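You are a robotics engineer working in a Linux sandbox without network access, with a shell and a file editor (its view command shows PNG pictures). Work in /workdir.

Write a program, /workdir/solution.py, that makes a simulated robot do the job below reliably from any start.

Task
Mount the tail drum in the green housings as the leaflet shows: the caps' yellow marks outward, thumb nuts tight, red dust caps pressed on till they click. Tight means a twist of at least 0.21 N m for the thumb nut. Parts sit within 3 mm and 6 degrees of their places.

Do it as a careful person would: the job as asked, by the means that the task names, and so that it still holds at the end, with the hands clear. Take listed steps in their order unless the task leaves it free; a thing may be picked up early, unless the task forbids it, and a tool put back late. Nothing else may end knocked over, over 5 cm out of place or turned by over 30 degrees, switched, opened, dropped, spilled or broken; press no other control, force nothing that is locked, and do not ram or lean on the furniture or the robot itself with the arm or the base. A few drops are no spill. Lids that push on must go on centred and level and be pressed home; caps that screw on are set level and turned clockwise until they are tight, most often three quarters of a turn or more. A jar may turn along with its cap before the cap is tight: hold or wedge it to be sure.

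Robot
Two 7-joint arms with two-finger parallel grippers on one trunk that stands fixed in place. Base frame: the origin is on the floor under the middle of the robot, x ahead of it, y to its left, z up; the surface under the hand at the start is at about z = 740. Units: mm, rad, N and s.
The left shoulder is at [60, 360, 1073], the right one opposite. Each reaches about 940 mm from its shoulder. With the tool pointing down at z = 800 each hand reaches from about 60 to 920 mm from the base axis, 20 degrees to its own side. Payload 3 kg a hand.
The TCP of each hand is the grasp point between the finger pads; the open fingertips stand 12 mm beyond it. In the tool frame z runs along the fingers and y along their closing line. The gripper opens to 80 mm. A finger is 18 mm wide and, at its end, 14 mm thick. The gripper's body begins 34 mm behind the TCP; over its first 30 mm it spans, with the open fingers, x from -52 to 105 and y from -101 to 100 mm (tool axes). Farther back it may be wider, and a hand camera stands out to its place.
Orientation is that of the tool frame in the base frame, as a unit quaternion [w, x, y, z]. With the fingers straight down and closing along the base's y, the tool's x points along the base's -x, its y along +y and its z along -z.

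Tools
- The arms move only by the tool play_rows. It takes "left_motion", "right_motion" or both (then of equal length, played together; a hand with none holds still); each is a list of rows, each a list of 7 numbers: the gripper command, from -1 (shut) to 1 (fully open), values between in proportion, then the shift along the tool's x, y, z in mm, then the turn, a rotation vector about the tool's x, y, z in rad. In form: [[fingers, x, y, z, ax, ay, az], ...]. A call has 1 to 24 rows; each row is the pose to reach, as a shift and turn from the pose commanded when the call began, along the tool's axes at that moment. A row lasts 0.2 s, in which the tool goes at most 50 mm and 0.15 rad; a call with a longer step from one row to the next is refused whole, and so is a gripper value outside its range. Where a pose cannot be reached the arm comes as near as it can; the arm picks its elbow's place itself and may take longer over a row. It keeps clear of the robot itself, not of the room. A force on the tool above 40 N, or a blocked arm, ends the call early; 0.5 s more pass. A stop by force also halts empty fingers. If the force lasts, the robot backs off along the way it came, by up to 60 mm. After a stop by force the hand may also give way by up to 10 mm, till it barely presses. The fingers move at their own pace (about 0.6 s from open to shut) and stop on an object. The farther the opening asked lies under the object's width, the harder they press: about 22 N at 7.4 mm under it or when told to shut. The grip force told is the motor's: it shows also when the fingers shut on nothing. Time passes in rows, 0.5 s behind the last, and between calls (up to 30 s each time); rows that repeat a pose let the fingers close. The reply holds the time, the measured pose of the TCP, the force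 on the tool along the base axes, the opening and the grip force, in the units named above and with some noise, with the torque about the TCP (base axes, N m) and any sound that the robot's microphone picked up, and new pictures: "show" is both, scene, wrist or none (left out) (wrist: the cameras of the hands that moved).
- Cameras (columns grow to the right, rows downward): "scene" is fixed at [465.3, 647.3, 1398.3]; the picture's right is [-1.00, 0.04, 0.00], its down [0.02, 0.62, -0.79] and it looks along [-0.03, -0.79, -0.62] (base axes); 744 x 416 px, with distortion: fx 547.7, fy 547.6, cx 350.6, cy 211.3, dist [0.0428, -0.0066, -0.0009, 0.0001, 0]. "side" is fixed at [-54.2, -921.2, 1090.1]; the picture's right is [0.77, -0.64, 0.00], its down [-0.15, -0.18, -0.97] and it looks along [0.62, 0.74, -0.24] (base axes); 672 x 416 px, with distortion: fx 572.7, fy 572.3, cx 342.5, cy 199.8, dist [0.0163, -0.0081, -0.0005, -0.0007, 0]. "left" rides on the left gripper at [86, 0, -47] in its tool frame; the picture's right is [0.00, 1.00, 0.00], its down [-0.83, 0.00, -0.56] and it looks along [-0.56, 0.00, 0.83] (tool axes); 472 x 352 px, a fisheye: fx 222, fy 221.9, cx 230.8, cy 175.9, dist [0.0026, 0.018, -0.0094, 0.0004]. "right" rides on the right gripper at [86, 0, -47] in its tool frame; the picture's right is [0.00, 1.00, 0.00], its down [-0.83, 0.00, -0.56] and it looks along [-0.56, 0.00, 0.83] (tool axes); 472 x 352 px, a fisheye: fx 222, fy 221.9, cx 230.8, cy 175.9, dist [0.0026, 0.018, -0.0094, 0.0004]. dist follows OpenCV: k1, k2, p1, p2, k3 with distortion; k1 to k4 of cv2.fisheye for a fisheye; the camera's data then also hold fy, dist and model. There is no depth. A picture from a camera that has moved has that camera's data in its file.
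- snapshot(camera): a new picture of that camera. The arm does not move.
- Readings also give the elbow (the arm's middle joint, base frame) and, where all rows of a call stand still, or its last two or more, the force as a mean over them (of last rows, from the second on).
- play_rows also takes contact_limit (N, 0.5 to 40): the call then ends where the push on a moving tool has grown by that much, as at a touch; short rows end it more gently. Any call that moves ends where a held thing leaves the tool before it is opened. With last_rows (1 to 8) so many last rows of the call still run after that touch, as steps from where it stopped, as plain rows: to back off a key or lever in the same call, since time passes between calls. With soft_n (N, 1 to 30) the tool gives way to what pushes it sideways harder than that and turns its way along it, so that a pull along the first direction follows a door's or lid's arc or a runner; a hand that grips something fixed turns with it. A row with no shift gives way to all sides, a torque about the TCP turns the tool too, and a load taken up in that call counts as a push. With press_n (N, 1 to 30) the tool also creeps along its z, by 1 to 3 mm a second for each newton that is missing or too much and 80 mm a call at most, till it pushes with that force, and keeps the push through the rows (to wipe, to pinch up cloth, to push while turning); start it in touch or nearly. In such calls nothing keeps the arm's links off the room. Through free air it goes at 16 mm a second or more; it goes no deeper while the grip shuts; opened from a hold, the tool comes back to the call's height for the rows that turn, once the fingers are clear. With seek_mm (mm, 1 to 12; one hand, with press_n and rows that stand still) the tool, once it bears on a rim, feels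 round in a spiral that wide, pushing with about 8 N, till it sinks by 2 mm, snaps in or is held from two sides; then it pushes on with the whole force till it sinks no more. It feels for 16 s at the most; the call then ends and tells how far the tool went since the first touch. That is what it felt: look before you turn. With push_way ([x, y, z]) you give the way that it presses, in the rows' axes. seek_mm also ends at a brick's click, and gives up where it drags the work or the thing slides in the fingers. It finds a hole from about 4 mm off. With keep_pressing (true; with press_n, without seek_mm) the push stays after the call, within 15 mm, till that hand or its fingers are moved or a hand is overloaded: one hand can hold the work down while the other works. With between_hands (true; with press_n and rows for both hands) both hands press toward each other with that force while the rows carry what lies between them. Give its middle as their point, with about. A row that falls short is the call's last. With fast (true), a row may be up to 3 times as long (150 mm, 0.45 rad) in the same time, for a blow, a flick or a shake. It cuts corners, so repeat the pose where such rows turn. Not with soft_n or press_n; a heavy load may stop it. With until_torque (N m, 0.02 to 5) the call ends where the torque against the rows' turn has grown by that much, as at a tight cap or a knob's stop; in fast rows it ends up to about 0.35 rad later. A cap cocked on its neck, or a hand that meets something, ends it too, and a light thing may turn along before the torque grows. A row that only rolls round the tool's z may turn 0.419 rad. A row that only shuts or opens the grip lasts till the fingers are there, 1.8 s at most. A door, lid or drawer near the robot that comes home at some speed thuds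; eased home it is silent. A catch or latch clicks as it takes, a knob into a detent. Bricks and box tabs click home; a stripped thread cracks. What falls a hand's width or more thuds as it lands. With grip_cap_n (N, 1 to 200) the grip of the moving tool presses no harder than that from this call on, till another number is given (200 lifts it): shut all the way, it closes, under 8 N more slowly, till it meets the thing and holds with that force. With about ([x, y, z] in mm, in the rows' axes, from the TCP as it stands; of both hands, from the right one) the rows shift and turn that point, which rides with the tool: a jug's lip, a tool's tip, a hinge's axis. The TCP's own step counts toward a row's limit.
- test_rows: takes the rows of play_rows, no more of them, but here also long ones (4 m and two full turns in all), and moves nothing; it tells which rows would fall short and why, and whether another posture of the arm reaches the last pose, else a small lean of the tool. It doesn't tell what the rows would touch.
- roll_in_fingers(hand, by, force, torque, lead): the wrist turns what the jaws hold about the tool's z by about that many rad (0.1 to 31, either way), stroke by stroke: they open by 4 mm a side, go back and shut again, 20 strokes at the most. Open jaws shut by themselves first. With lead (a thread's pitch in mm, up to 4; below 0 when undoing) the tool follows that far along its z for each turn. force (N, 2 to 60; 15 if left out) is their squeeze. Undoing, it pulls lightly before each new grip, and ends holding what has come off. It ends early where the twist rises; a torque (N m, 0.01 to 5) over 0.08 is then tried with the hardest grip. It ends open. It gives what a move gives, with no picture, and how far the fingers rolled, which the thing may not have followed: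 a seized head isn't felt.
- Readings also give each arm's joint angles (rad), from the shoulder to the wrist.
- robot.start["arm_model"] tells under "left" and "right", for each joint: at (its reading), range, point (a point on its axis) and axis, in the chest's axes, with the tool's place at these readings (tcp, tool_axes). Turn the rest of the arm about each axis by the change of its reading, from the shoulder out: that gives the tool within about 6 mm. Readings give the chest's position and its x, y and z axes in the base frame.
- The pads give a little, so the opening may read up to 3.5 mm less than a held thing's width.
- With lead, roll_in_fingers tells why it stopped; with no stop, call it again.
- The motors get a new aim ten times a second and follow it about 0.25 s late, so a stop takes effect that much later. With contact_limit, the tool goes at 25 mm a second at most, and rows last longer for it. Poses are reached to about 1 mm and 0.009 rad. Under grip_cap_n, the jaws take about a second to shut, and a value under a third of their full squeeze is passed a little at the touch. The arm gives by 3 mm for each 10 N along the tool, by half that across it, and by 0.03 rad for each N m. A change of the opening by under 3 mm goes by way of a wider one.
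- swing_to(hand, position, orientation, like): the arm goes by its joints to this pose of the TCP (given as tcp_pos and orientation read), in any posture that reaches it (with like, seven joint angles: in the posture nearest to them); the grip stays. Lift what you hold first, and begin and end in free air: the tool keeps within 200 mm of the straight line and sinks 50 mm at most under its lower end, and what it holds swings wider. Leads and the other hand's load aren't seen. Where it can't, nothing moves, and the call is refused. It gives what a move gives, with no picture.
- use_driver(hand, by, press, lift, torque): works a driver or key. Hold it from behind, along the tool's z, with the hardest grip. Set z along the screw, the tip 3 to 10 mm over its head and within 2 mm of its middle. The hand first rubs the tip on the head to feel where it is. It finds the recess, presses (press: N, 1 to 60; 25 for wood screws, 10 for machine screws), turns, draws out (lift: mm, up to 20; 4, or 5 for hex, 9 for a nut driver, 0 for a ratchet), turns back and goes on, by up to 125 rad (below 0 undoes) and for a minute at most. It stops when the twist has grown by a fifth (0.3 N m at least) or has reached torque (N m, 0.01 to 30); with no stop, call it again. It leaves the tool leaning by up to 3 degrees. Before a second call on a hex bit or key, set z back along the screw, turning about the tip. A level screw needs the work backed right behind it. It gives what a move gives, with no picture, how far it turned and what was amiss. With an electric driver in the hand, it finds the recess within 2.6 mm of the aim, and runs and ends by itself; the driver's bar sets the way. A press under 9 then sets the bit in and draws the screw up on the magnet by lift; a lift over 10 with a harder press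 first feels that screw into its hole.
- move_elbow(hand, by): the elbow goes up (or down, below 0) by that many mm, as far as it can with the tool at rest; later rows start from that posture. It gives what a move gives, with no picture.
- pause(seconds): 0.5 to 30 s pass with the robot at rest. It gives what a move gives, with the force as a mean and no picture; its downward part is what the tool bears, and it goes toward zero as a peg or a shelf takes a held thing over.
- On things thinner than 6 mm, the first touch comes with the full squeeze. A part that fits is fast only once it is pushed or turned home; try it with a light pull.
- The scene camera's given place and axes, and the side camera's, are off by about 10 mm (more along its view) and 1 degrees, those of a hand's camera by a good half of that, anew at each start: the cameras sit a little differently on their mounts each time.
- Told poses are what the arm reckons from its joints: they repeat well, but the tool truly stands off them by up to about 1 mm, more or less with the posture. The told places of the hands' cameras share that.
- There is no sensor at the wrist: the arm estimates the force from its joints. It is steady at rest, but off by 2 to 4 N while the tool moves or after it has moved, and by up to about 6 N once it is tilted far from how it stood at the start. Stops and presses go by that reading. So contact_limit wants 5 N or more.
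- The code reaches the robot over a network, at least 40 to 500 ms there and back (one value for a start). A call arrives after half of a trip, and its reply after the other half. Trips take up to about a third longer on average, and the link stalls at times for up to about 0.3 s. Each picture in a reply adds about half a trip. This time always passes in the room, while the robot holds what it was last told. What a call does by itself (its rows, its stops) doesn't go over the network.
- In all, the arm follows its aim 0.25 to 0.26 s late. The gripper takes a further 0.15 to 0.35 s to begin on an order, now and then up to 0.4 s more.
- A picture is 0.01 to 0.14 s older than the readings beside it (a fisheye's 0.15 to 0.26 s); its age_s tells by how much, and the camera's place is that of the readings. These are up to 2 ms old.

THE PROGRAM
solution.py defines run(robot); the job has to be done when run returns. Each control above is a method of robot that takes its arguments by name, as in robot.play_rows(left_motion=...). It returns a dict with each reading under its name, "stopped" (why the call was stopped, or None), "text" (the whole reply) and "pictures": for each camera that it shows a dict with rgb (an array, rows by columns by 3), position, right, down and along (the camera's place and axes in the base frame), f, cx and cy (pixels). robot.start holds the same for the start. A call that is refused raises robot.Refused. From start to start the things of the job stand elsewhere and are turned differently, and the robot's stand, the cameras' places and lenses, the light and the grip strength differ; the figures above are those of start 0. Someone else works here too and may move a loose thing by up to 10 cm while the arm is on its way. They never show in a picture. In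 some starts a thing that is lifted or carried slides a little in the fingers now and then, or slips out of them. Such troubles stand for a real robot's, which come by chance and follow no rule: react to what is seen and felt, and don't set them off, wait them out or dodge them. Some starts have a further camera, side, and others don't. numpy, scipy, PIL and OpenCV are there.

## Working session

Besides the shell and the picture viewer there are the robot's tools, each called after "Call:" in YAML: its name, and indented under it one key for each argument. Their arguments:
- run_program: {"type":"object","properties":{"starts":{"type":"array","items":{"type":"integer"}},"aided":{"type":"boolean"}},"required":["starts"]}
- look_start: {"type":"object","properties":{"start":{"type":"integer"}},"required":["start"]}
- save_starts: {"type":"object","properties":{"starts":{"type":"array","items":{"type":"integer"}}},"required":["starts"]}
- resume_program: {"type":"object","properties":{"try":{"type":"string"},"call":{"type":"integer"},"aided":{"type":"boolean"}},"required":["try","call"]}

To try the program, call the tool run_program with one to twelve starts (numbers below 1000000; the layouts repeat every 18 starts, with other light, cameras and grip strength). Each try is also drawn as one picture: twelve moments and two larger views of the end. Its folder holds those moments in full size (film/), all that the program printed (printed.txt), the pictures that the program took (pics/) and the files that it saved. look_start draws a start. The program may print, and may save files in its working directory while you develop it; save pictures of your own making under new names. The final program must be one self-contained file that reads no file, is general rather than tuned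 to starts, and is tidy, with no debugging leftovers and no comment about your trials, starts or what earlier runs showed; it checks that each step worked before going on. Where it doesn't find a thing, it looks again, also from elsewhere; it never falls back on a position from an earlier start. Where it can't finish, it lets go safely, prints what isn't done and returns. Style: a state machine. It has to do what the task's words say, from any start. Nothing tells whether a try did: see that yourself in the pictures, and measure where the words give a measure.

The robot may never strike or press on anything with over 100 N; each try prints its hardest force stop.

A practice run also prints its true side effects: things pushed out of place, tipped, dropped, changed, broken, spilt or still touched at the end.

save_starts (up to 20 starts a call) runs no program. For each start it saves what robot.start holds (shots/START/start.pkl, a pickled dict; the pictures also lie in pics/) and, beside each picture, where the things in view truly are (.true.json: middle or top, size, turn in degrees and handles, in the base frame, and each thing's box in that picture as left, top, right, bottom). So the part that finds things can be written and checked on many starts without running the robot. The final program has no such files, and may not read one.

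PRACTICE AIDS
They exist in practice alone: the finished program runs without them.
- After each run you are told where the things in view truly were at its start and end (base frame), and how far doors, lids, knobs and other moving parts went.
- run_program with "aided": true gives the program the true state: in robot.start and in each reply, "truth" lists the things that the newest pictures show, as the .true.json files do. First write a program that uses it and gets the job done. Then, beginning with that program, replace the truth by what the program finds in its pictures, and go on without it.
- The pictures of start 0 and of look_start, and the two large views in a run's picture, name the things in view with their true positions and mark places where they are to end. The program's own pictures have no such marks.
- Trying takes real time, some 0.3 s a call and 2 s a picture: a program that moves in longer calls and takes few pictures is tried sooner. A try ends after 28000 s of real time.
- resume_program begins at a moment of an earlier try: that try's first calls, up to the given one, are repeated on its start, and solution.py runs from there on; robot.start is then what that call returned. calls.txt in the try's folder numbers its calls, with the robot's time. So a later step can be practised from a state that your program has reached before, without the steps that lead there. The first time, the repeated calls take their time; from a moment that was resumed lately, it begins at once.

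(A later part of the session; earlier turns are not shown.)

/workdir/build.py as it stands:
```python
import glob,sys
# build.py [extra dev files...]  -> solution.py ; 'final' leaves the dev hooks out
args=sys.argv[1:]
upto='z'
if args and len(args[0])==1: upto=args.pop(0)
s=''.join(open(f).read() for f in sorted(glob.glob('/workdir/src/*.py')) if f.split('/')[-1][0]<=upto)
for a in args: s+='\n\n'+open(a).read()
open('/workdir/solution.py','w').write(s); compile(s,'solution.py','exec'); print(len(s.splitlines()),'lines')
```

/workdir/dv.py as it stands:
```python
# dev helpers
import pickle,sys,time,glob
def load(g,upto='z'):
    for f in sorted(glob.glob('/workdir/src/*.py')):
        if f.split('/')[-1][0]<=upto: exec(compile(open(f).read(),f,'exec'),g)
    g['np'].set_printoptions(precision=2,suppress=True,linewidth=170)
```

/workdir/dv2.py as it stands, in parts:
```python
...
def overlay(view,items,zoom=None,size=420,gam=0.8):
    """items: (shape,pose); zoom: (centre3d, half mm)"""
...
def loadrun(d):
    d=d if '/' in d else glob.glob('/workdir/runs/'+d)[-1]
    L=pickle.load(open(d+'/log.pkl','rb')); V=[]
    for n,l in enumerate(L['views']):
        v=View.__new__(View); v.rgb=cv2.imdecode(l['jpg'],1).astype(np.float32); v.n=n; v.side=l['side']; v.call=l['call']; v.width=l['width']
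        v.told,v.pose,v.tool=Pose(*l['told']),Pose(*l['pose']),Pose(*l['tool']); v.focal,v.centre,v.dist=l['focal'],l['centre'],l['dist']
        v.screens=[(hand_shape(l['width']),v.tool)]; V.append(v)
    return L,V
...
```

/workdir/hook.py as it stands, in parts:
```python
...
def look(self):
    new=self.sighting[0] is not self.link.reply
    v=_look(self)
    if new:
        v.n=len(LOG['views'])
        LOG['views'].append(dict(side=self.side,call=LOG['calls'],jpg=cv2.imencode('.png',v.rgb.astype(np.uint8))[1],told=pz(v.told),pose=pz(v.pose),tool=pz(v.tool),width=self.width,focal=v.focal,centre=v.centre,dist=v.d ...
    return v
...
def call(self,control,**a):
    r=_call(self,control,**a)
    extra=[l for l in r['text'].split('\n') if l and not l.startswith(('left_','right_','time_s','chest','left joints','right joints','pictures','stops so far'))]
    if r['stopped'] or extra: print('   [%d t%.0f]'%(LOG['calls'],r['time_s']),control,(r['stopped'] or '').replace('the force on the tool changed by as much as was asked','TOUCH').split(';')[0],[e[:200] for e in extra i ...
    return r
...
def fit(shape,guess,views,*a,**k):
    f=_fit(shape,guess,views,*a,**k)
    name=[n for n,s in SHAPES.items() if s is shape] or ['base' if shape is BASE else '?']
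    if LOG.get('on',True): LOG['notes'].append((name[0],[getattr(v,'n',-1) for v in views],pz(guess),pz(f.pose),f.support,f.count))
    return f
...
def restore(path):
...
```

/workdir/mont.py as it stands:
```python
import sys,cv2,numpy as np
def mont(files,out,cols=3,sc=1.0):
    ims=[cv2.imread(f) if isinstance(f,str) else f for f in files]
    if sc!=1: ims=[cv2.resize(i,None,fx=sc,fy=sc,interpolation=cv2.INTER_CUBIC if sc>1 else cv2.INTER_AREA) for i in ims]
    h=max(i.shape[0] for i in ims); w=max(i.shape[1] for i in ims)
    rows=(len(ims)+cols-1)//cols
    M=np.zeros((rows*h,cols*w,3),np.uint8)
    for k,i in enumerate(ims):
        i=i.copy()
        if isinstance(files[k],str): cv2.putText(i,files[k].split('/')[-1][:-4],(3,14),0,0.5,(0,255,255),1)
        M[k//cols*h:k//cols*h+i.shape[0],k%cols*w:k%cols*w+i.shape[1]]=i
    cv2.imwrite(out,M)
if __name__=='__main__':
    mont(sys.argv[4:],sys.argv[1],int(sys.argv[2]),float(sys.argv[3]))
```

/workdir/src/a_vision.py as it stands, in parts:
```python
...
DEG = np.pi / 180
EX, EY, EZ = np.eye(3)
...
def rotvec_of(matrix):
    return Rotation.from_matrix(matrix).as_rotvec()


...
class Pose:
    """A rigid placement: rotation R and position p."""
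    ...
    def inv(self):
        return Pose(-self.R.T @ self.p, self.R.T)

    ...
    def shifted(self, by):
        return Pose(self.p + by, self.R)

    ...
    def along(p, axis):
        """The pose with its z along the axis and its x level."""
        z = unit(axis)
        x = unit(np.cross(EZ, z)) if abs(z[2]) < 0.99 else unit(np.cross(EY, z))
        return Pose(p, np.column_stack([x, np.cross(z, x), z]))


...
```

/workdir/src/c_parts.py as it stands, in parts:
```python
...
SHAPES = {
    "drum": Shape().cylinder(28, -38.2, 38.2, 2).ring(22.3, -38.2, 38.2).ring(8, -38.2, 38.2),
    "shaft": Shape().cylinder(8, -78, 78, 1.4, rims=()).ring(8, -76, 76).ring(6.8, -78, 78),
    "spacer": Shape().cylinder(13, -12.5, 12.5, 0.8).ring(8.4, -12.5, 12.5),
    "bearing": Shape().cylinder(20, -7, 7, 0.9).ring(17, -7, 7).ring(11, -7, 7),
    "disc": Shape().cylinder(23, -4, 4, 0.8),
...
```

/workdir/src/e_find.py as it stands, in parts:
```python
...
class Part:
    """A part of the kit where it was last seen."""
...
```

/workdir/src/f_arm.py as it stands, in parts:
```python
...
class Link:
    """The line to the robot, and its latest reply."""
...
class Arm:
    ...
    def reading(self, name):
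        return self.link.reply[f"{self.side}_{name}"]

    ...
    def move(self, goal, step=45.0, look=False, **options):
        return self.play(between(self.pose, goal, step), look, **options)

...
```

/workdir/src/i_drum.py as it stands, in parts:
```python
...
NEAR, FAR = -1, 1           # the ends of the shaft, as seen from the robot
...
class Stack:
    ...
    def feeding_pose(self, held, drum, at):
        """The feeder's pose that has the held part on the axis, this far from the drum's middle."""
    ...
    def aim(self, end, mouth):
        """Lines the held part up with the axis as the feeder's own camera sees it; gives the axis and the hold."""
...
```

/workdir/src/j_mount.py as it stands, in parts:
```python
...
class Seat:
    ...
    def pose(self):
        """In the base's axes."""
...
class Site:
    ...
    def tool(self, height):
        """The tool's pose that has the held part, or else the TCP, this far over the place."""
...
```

Call:
resume_program:
  try: "017_start0"
  call: 95
  aided: true

```text
start 0: the program ran to its end; ended at 310 s after 37 calls; force stops 0; side effects: tail drum is still touched; ball bearing is still touched; picture: runs/019_start0/film.png
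truly, at the start (base frame, mm): tail drum middle [415.0, -58.0, 786.0], turned -93.0 degrees; drum shaft middle [408.0, -218.0, 768.0], turned -93.0 degrees; brass spacer middle [476.0, 193.0, 753.0], turned -19.0 degrees; ball bearing middle [320.0, -119.0, 760.0], turned 147.0 degrees; end disc middle [396.0, 107.0, 780.0], turned -85.0 degrees; housing cap middle [602.0, 172.0, 763.0], turned 97.0 degrees; brass spacer middle [603.0, -478.0, 753.0], turned 124.0 degrees; ball bearing middle [497.0, -475.0, 760.0], turned -78.0 degrees; end disc middle [383.0, -445.0, 780.0], turned -77.0 degrees; housing cap middle [700.0, -442.0, 763.0], turned 166.0 degrees; dust cap middle [326.0, 173.0, 748.0], turned 107.0 degrees; thumb nut middle [426.0, 36.0, 747.0], turned -176.0 degrees; thumb nut middle [588.0, 34.0, 747.0], turned -27.0 degrees; dust cap middle [669.0, -208.0, 748.0], turned -77.0 degrees; thumb nut middle [556.0, -302.0, 747.0], turned -168.0 degrees; thumb nut middle [490.0, -380.0, 747.0], turned 74.0 degrees
truly, at the end (base frame, mm): tail drum middle [510.0, -7.0, 984.0], turned 0.0 degrees; drum shaft middle [511.0, -7.0, 984.0], turned 180.0 degrees; brass spacer middle [459.0, -6.0, 984.0], turned 180.0 degrees; ball bearing middle [620.0, -6.0, 954.0], turned 0.0 degrees; end disc middle [396.0, 107.0, 780.0], turned -85.0 degrees; housing cap middle [602.0, 172.0, 763.0], turned 97.0 degrees; brass spacer middle [561.0, -7.0, 983.0], turned 0.0 degrees; ball bearing middle [497.0, -475.0, 760.0], turned -78.0 degrees; end disc middle [383.0, -445.0, 780.0], turned -77.0 degrees; housing cap middle [700.0, -442.0, 763.0], turned 166.0 degrees; dust cap middle [326.0, 173.0, 748.0], turned 107.0 degrees; thumb nut middle [426.0, 36.0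, 747.0], turned -176.0 degrees; thumb nut middle [588.0, 34.0, 747.0], turned -27.0 degrees; dust cap middle [669.0, -208.0, 748.0], turned -77.0 degrees; thumb nut middle [556.0, -302.0, 747.0], turned -168.0 degrees; thumb nut middle [490.0, -380.0, 747.0], turned 74.0 degrees
```

```bash
cd /workdir; grep -v '^ *$' runs/019_start0/printed.txt | cut -c1-200
```

```text
holder [510.35  -5.95 984.55]
    track [-0.53  1.77  0.74] later [-0.01 -0.18 -0.11] rot [-0.    0.01  0.01] pix [0.22 0.1 ]
    track [ 0.56 -0.31  0.33] later [-0.   0.   0.1] rot [ 0.01  0.   -0.  ] pix [-0.15 -0.08]
(55, 38, 'now  ') drum [511.53  -4.72 985.97] 0.76 shaft [511.84  -4.83 985.43] 0.63 spacer [562.17  -4.82 984.91] 0.92
(55, 38, 'later') drum [511.47  -4.7  985.96] 0.75 shaft [511.67  -4.82 985.4 ] 0.62 spacer [562.22  -4.8  984.92] 0.91
    track [-0.17 -0.03 -0.29] later [ 0.1  -0.   -0.12] rot [-0.01  0.    0.  ] pix [ 0.14 -0.03]
    track [-0.68  0.08  0.08] later [-0.1   0.    0.12] rot [ 0.01 -0.01 -0.  ] pix [-0.12  0.03]
(55, 20, 'now  ') drum [511.36  -4.95 986.04] 0.77 shaft [511.22  -5.44 985.47] 0.56 spacer [561.7   -5.47 984.92] 0.87
(55, 20, 'later') drum [511.31  -4.93 986.03] 0.76 shaft [511.18  -5.45 985.43] 0.56 spacer [561.79  -5.27 984.98] 0.86
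    track [0.08 0.07 0.48] later [ 0.39  0.02 -0.42] rot [0.   0.01 0.02] pix [ 0.37 -0.26]
    track [-0.08 -0.42 -0.09] later [-0.    0.1  -0.21] rot [-0.    0.01 -0.  ] pix [ 0.15 -0.14]
(90, 38, 'now  ') drum [511.61  -4.8  985.78] 0.78 shaft [511.74  -4.83 985.15] 0.64 spacer [562.29  -4.76 984.65] 0.92
(90, 38, 'later') drum [511.62  -4.58 985.82] 0.77 shaft [511.7   -4.75 985.28] 0.62 spacer [562.34  -4.53 984.72] 0.91
    track [-0.09  0.62  0.33] later [-0.    0.01 -0.1 ] rot [-0.01 -0.    0.  ] pix [0.13 0.  ]
    track [-0.28 -0.11 -0.2 ] later [0.   0.   0.12] rot [ 0.01 -0.01 -0.  ] pix [-0.11 -0.05]
(90, 65, 'now  ') drum [511.37  -4.78 985.68] 0.72 shaft [511.36  -4.88 985.3 ] 0.77 spacer [561.93  -4.99 984.67] 0.90
(90, 65, 'later') drum [511.34  -4.69 985.67] 0.71 shaft [511.41  -4.77 985.3 ] 0.77 spacer [561.93  -4.86 984.65] 0.88
    track [ 0.19  1.45 -0.08] later [ 0.1  -0.09 -0.1 ] rot [0. 0. 0.] pix [ 0.11 -0.07]
    track [-0.06 -0.07  0.85] later [ 0.01 -0.01  0.1 ] rot [ 0.    0.01 -0.01] pix [-0.12 -0.1 ]
(20, 30, 'now  ') drum [511.95  -5.09 986.1 ] 0.49 shaft [511.7   -5.38 985.52] 0.62 spacer [562.25  -5.21 984.98] 0.78
(20, 30, 'later') drum [511.98  -4.93 986.14] 0.48 shaft [511.77  -5.26 985.69] 0.63 spacer [562.26  -5.09 984.94] 0.79
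    track [-0.29 -0.17 -0.59] later [-0.   -0.   -0.01] rot [-0.  0. -0.] pix [0.09 0.16]
    track [0.15 0.24 0.23] later [ 0. -0. -0.] rot [ 0.    0.01 -0.  ] pix [-0.07 -0.14]
(0, 30, 'now  ') drum [511.61  -5.08 985.89] 0.57 shaft [511.65  -5.41 984.98] 0.77 spacer [562.15  -5.24 984.92] 0.74
(0, 30, 'later') drum [511.7   -4.87 985.95] 0.62 shaft [511.76  -5.31 985.29] 0.76 spacer [562.21  -5.15 984.94] 0.75
drum(510,-7,984|0,100) shaft(511,-7,984|180,104) spacer(459,-6,984|180,77) bearing(620,-6,954|0,90) disc(396,107,780|-85,0) cap(602,172,763|97,0) spacer(561,-7,983|0,90) bearing(497,-475,760|-78,0) di
```

```bash
cd /workdir; tail -3 runs/019_start0/printed.txt | head -2 | rev | cut -c1-40 | rev; cat > s2.py <<'EOF'
from dv import *; load(globals()); exec(open('/workdir/dv2.py').read())
ims=[]
for run,i in (('017_start0',54),('018_start0',0)):
    L,V=loadrun(run); v=V[i]
    g=v.tool@Pose.along([-0.5,0.3,-0.2],EX)
    f=fit(SHAPES['bearing'],g,[v],[0.01,1,2,.1,.5,.1],v.tool.R); print(run,(v.tool.inv@f.pose).p,(v.tool.inv@f.pose).axis/DEG,f.support,v.tool.p)
    ims.append(overlay(v,[(SHAPES['bearing'],f.pose)],(f.pose.p,30),520))
mont(ims,'/workdir/v/a.png',2)
EOF
python s2.py; for s in 1 2 4; do grep -A4 'pick right bearing.*True' runs/017_start$s/printed.txt | grep 'hold\|aim' | cut -c1-120; done
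```

```text
017_start0 [-0.5   0.46 -0.3 ] [57.3  -0.   -0.11] 0.5317758249382329 [589.49 -59.26 947.99]
018_start0 [-0.5   0.57 -0.05] [57.3   0.    0.01] 0.09906194004353615 [585.51  -2.88 986.21]
   hold v59 bearing  [ 0.23 -0.   -1.08] firm [0.01 0.21 0.17] free [-0.21  0.23  0.31] ax [-0.  -0.   0.2] 0.54
   hold v60 bearing  [ 0.23 -0.   -1.08] firm [ 0.13 -0.14  0.28] free [ 0.06 -0.12  0.36] ax [-0.    0.01  0.09] 0.52
   aim mismatch [-1.62 -0.7   0.96]
   hold v78 bearing  [ 1.58 -0.   -0.58] firm [0.16 0.08 0.14] free [0.17 0.1  0.16] ax [ 0.   -0.    0.22] 0.59
   hold v79 bearing  [ 1.58 -0.   -0.58] firm [0.07 0.23 0.21] free [0.   0.24 0.26] ax [ 0.  -0.   0.3] 0.58
   aim mismatch [-1.53  0.23  1.24]
   hold v55 bearing  [ 1.61 -0.    0.35] firm [ 0.37  0.62 -0.16] free [ 0.58  0.75 -0.32] ax [0.   0.01 0.34] 0.62
   hold v56 bearing  [ 1.61 -0.    0.35] firm [ 0.3   0.63 -0.13] free [ 0.42  0.81 -0.23] ax [0.   0.01 0.29] 0.61
   aim mismatch [-0.66  2.2   0.37]
   hold v62 bearing  [ 0.52 -0.   -0.07] firm [0.18 0.7  0.24] free [-0.03  0.8   0.37] ax [0.   0.   0.18] 0.60
   hold v63 bearing  [ 0.52 -0.   -0.07] firm [0.21 0.85 0.24] free [-0.1   0.99  0.48] ax [0.   0.   0.29] 0.61
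   aim mismatch [-0.87  1.97  0.58]
   hold v56 bearing  [ 0.09 -0.   -1.07] firm [-0.09 -0.17 -0.03] free [-0.29 -0.18  0.09] ax [0.   0.   0.14] 0.53
   hold v57 bearing  [ 0.09 -0.   -1.07] firm [-0.09 -0.23 -0.03] free [-0.19 -0.22  0.03] ax [0.   0.01 0.19] 0.54
   aim mismatch [-1.43  1.13  0.55]
   hold v63 bearing  [ 0.53 -0.   -0.02] firm [ 0.06 -0.24 -0.1 ] free [ 0.04 -0.24 -0.09] ax [0.   0.01 0.22] 0.56
   hold v64 bearing  [ 0.53 -0.   -0.02] firm [-0.03 -0.09 -0.08] free [-0.16 -0.1  -0.01] ax [0.  0.  0.3] 0.55
   aim mismatch [-1.85  0.85  1.39]bash: rev: command not found
bash: rev: command not found
```

View /workdir/v/a.png

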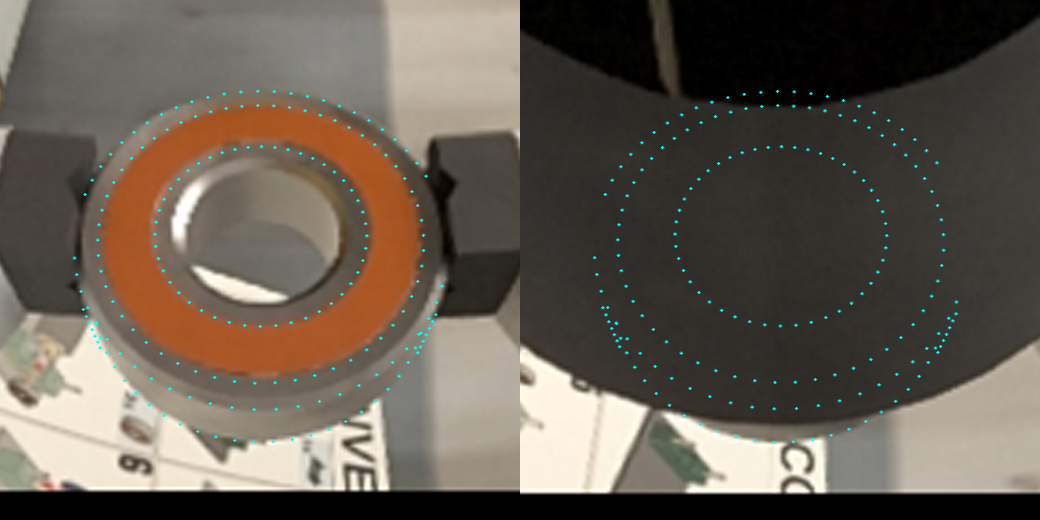

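```bash
cd /workdir; cat > exp4.py <<'EOF'
def main(robot):
    H,J,state=restore('/workdir/runs/017_start0/ck_85.pkl'); S=J.stack
    L,R=H.arms; R.held=Part('bearing',Pose.along([-0.33,0,-0.3],EX),0.55); R.held_width=R.width; R.grip=-1
    op=Link.play
    def play(self,paths,look=False,**o):
        r=op(self,paths,look,**o)
        if R in paths:
            g=paths[R][-1]; T={t['name'][-5:]:t['centre'] for t in self.reply.get('truth',[]) if t['centre'][2]>900}
            print('  n%d'%len(paths[R]),o,'goal',g.p,'err',R.pose.p-g.p,rotvec_of(R.pose.R@g.R.T)/DEG,'elb',R.reading('elbow')[2],'F',L.reading('ft_force'),T.get('shaft'),T.get('aring'))
        return r
    Link.play=play
    axis,held=S.aim(FAR,78.4); ready=R.pose
    P=lambda at,dy=0,dz=0:S.feeding_pose(held,axis,at).shifted([0,dy,dz])
    print('free air')
    for opts in ({'contact_limit':10},{}):
        R.move(P(112),step=8); R.move(P(92),step=5,**opts); R.play([R.pose]*2)
    R.move(P(90.4)); R.move(P(79.4),step=2,contact_limit=7); R.move(P(94.4),step=8); R.move(P(88),step=5,contact_limit=10); R.move(P(88))
    R.move(P(79.4),step=2,contact_limit=7)
    for dy,dz in ((0,0),(0,-1),(0,-2),(0,0),(0,1),(0,2),(0,0),(-1,0),(-2,0),(0,0),(1,0),(2,0),(0,0)):
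        R.move(P(79.4,dy,dz)); r=H.link.call('pause',seconds=1); v=L.look()
        d=fit(SHAPES['drum'],v.tool@L.held.pose,[v],[.4,.6,.4,1,1,1]).pose; s=fit(SHAPES['spacer'],d@Pose(np.sign(d.axis[0])*-50.6*EZ),[v],[1,1,1,.1,.1,.1]).pose
        print('     ',dy,dz,'holder F',r['left_mean force'],'feeder F',r['right_mean force'],'ax',d.axis*np.sign(d.axis[0])/DEG,'spacer',s.p)
EOF
python build.py hook.py dev.py exp4.py
```

```text
2080 lines
```

Call:
resume_program:
  try: "017_start0"
  call: 95
  aided: true

```text
start 0: the program ran to its end; ended at 318 s after 55 calls; force stops 0; side effects: tail drum is still touched; ball bearing is still touched; picture: runs/020_start0/film.png
truly, at the start (base frame, mm): tail drum middle [415.0, -58.0, 786.0], turned -93.0 degrees; drum shaft middle [408.0, -218.0, 768.0], turned -93.0 degrees; brass spacer middle [476.0, 193.0, 753.0], turned -19.0 degrees; ball bearing middle [320.0, -119.0, 760.0], turned 147.0 degrees; end disc middle [396.0, 107.0, 780.0], turned -85.0 degrees; housing cap middle [602.0, 172.0, 763.0], turned 97.0 degrees; brass spacer middle [603.0, -478.0, 753.0], turned 124.0 degrees; ball bearing middle [497.0, -475.0, 760.0], turned -78.0 degrees; end disc middle [383.0, -445.0, 780.0], turned -77.0 degrees; housing cap middle [700.0, -442.0, 763.0], turned 166.0 degrees; dust cap middle [326.0, 173.0, 748.0], turned 107.0 degrees; thumb nut middle [426.0, 36.0, 747.0], turned -176.0 degrees; thumb nut middle [588.0, 34.0, 747.0], turned -27.0 degrees; dust cap middle [669.0, -208.0, 748.0], turned -77.0 degrees; thumb nut middle [556.0, -302.0, 747.0], turned -168.0 degrees; thumb nut middle [490.0, -380.0, 747.0], turned 74.0 degrees
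truly, at the end (base frame, mm): tail drum middle [510.0, -7.0, 985.0], turned 0.0 degrees; drum shaft middle [505.0, -7.0, 985.0], turned 180.0 degrees; brass spacer middle [453.0, -6.0, 984.0], turned 180.0 degrees; ball bearing middle [590.0, -4.0, 983.0], turned 0.0 degrees; end disc middle [396.0, 107.0, 780.0], turned -85.0 degrees; housing cap middle [602.0, 172.0, 763.0], turned 97.0 degrees; brass spacer middle [561.0, -7.0, 984.0], turned 0.0 degrees; ball bearing middle [497.0, -475.0, 760.0], turned -78.0 degrees; end disc middle [383.0, -445.0, 780.0], turned -77.0 degrees; housing cap middle [700.0, -442.0, 763.0], turned 166.0 degrees; dust cap middle [326.0, 173.0, 748.0], turned 107.0 degrees; thumb nut middle [426.0, 36.0, 747.0], turned -176.0 degrees; thumb nut middle [588.0, 34.0, 747.0], turned -27.0 degrees; dust cap middle [669.0, -208.0, 748.0], turned -77.0 degrees; thumb nut middle [556.0, -302.0, 747.0], turned -168.0 degrees; thumb nut middle [490.0, -380.0, 747.0], turned 74.0 degrees
```

```bash
cd /workdir; grep -v '^ *$' runs/020_start0/printed.txt | grep -v 'hold v' | sed 's/  */ /g; s/contact_limit/cl/; s/\.0\([],]\)/\1/g' | cut -c1-170
```

```text
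 n4 {} goal [ 589.9 -59.55 1023.92] err [-0.06 1.48 1.12] [-0.08 0.17 0.03] elb 1344.1 F [-2.6, 3, -6.6] [511, -7, 984] [590, -60, 1023]
 n3 {} goal [589.9 -59.55 947.92] err [0.05 0.37 0.02] [-0.1 0.16 0.03] elb 1309.0 F [-1.6, 2.8, -7.2] [511, -7, 984] [590, -61, 946]
 n7 {} goal [601.08 -4.89 984.74] err [-0.58 -1.51 -1.04] [ 0.16 -0.16 0.19] elb 1315.1 F [-2.4, 2.9, -5.8] [511, -6, 984] [601, -6, 983]
 n1 {} goal [601.08 -4.89 984.74] err [-0.18 -0.31 0.26] [ 0.16 -0.16 0.19] elb 1315.3 F [-2.6, 2.3, -5.6] [511, -7, 984] [601, -5, 984]
 aim mismatch [1.01 1.21 1.24]
free air
 n3 {} goal [622.68 -4.99 984.68] err [-0.08 -0.21 0.02] [-0. -0.16 -0.3 ] elb 1305.0 F [-2.3, 2.7, -6.1] [511, -7, 984] [623, -5, 984]
 n4 {'cl': 10} goal [602.68 -4.9 984.74] err [0.72 0.4 0.06] [0. 0.33 0.19] elb 1314.1 F [-2, 2.7, -5.8] [511, -7, 984] [604, -5, 984]
 n2 {} goal [603.4 -4.5 984.8] err [ 0.1 -0.1 -0.3] [0. 0. 0.] elb 1313.1 F [-2, 2.6, -6.2] [511, -7, 984] [604, -5, 983]
 n3 {} goal [622.68 -4.99 984.68] err [-0.88 -0.11 0.22] [-0.16 -0.16 -0.3 ] elb 1306.2 F [-1.9, 3.1, -5.4] [511, -7, 984] [622, -5, 984]
 n4 {} goal [602.68 -4.9 984.74] err [ 0.32 -0.6 0.06] [-0. -0.16 0.03] elb 1314.1 F [-1.5, 2.9, -5.4] [511, -7, 984] [603, -5, 984]
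 n2 {} goal [603. -5.5 984.8] err [ 0.1 -0.1 -0.2] [ 0. -0. 0.16] elb 1314.1 F [-2.4, 2.9, -5.2] [511, -7, 984] [603, -6, 984]
 n1 {} goal [601.08 -4.89 984.74] err [ 0.12 0.39 -0.24] [0. 0.33 0.03] elb 1314.0 F [-1.8, 2.3, -5.5] [511, -7, 984] [601, -4, 983]
 n6 {'cl': 7} goal [590.08 -4.84 984.77] err [ 0.72 -0.26 0.73] [-0. -0.16 0.03] elb 1319.8 F [-4.2, 3.3, -7.5] [506, -7, 984] [591, -5, 984]
 n2 {} goal [605.08 -4.91 984.73] err [-1.28 0.51 -0.83] [-0. -0.08 -0.22] elb 1313.0 F [-2.6, 2.7, -8] [507, -7, 985] [604, -4, 983]
 n2 {'cl': 10} goal [598.68 -4.88 984.75] err [ 0.02 -0.32 0.35] [-0. -0.08 0.11] elb 1316.0 F [-3.6, 4.1, -6.9] [507, -7, 985] [599, -5, 984]
 n1 {} goal [598.68 -4.88 984.75] err [ 0.12 -0.32 0.25] [-0.16 -0.08 0.11] elb 1316.0 F [-3.9, 3.9, -7.1] [507, -7, 985] [599, -5, 984]
 n5 {'cl': 7} goal [590.08 -4.84 984.77] err [1.22 0.24 0.33] [ 0. 0.17 -0.14] elb 1320.3 F [-5.1, 2.8, -7.4] [506, -7, 985] [591, -5, 984]
 n1 {} goal [590.08 -4.84 984.77] err [-0.48 0.44 0.13] [ 0. 0.17 -0.14] elb 1320.3 F [-4.7, 3.6, -8] [505, -7, 984] [590, -5, 984]
 0 0 holder F [-4.59, 2.54, -8.25] feeder F [2.78, 0.96, -1.32] ax [57.29 -0.32 -0.54] spacer [459.7 -6.03 986.15]
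 n1 {} goal [590.08 -4.84 983.77] err [-0.58 0.44 -0.47] [-0. -0.16 0.35] elb 1319.1 F [-2.6, 2.8, -7.7] [505, -7, 985] [590, -4, 982]
 0 -1 holder F [-1.58, 3.45, -7.39] feeder F [-0.37, 1.19, -1.6] ax [57.29 0.16 -0.92] spacer [459.74 -5.71 986.1 ]
 n1 {} goal [590.08 -4.84 982.77] err [-0.58 -0.76 0.13] [ 0.4 -0.16 -0.14] elb 1318.9 F [-2, 3.7, -7.8] [505, -7, 985] [590, -5, 982]
 0 -2 holder F [-1.8, 3.93, -7.87] feeder F [0.39, 1.15, -2.17] ax [57.29 0.19 -0.94] spacer [459.51 -5.78 986.01]
 n1 {} goal [590.08 -4.84 984.77] err [0.62 0.24 0.13] [-0.08 0.33 -0.14] elb 1320.1 F [-0.7, 4.6, -8.2] [505, -7, 984] [591, -5, 984]
 0 0 holder F [-0.91, 4.09, -7.73] feeder F [0.03, 0.34, -3.14] ax [57.29 -0.27 -0.49] spacer [459.62 -5.51 985.99]
 n1 {} goal [590.08 -4.84 985.77] err [-0.38 0.34 -0.07] [-0.16 -0.16 -0.14] elb 1320.9 F [-2.1, 4.8, -7.3] [505, -7, 984] [590, -4, 985]
 0 1 holder F [-2.1, 4.38, -7.36] feeder F [0.02, 0.64, -2.85] ax [57.29 -0.31 -0.49] spacer [459.82 -6.12 986.22]
 n1 {} goal [590.08 -4.84 986.77] err [-0.18 0.44 0.03] [-0. -0.16 0.35] elb 1320.0 F [-2.3, 4.6, -7] [505, -7, 985] [590, -4, 986]
 0 2 holder F [-2.49, 4.24, -6.57] feeder F [-0.42, 0.55, -3.23] ax [57.29 -0.3 -0.47] spacer [459.8 -5.57 986.09]
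 n1 {} goal [590.08 -4.84 984.77] err [-0.08 -0.56 0.03] [ 0.49 0.33 -0.14] elb 1319.0 F [-1.6, 4, -7] [505, -7, 985] [590, -6, 984]
 0 0 holder F [-2.1, 4.07, -7.33] feeder F [-0.01, 1.55, -1.85] ax [57.29 -0.29 -0.48] spacer [459.66 -5.72 986.06]
 n1 {} goal [590.08 -5.84 984.77] err [0.12 0.34 0.13] [-0.16 -0.16 -0.14] elb 1320.0 F [-1.9, 3.8, -7.2] [505, -7, 985] [591, -6, 984]
 -1 0 holder F [-2.01, 3.35, -7.25] feeder F [-0.17, 1.29, -1.79] ax [57.29 -0.31 -0.48] spacer [459.56 -5.48 985.92]
 n1 {} goal [590.08 -6.84 984.77] err [ 0.32 0.24 -0.17] [-0.16 -0.16 -0.14] elb 1320.1 F [-1.8, 3.2, -6.9] [505, -7, 985] [591, -7, 983]
 -2 0 holder F [-1.32, 3.67, -6.84] feeder F [-0.25, 1.45, -1.73] ax [57.29 -0.27 -0.47] spacer [459.82 -6.01 986.13]
 n1 {} goal [590.08 -4.84 984.77] err [-0.58 -0.06 0.13] [-0. -0.16 0.35] elb 1319.9 F [-1.7, 4.3, -6.7] [505, -7, 985] [590, -5, 984]
 0 0 holder F [-1.29, 4.18, -6.69] feeder F [0.12, 0.68, -2.06] ax [57.29 -0.29 -0.47] spacer [459.65 -5.71 986.03]
 n1 {} goal [590.08 -3.84 984.77] err [ 0.32 -0.06 -0.37] [-0.08 0.33 -0.14] elb 1319.9 F [-0.6, 3.5, -5.8] [505, -7, 985] [591, -4, 983]
 1 0 holder F [-0.56, 3.22, -5.75] feeder F [-0.24, 0.85, -1.85] ax [57.29 -0.23 -0.49] spacer [459.77 -5.65 986.01]
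 n1 {} goal [590.08 -2.84 984.77] err [ 0.72 -0.16 0.73] [-0.16 -0.16 -0.14] elb 1320.0 F [-0.4, 3.8, -6.1] [505, -7, 985] [591, -3, 984]
 2 0 holder F [-0.75, 4.14, -6.08] feeder F [-0.4, 0.28, -1.94] ax [57.29 -0.23 -0.5 ] spacer [459.87 -6.15 986.2 ]
 n1 {} goal [590.08 -4.84 984.77] err [-0.18 0.74 -0.57] [ 0.49 -0.16 0.35] elb 1318.0 F [-2.5, 4.5, -5.7] [505, -7, 985] [590, -4, 983]
 0 0 holder F [-2.45, 3.91, -5.32] feeder F [0.47, 0.75, -1.71] ax [57.29 0.03 -0.74] spacer [459.79 -5.94 986.07]
```

```bash
cd /workdir; ls; wc -l src/*.py; cat build.py; ls runs | tail -30
```

```text
ba0.py
base0.py
br.py
build.py
cal1.py
dev.py
dv.py
dv2.py
exp0.py
exp1.py
exp2.py
exp3.py
exp4.py
hook.py
lay.py
lay2.py
m1.py
m2.py
m3.py
m4.py
m5.py
m6.py
m7.py
mont.py
ortho.py
pics
plan.py
q.py
runs
s1.py
s2.py
sh.py
shots
showlog.py
solution.py
src
src_bak1
start0
td.py
td.sh
tg.py
v
vis0.py
  199 src/a_vision.py
  183 src/b_shapes.py
   73 src/c_parts.py
   88 src/d_calib.py
  202 src/e_find.py
  217 src/f_arm.py
  163 src/g_bench.py
  188 src/h_hands.py
  174 src/i_drum.py
  252 src/j_mount.py
  196 src/k_job.py
 1935 total
import glob,sys
# build.py [extra dev files...]  -> solution.py ; 'final' leaves the dev hooks out
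args=sys.argv[1:]
upto='z'
if args and len(args[0])==1: upto=args.pop(0)
s=''.join(open(f).read() for f in sorted(glob.glob('/workdir/src/*.py')) if f.split('/')[-1][0]<=upto)
for a in args: s+='\n\n'+open(a).read()
open('/workdir/solution.py','w').write(s); compile(s,'solution.py','exec'); print(len(s.splitlines()),'lines')
006_start10
006_start11
006_start12
006_start13
006_start14
006_start15
006_start16
006_start17
006_start9
007_start0
008_start0
008_start1
008_start16
008_start3
009_start0
010_start0
011_start0
012_start0
013_start0
014_start0
015_start0
016_start0
017_start0
017_start1
017_start2
017_start4
017_start5
018_start0
019_start0
020_start0
```

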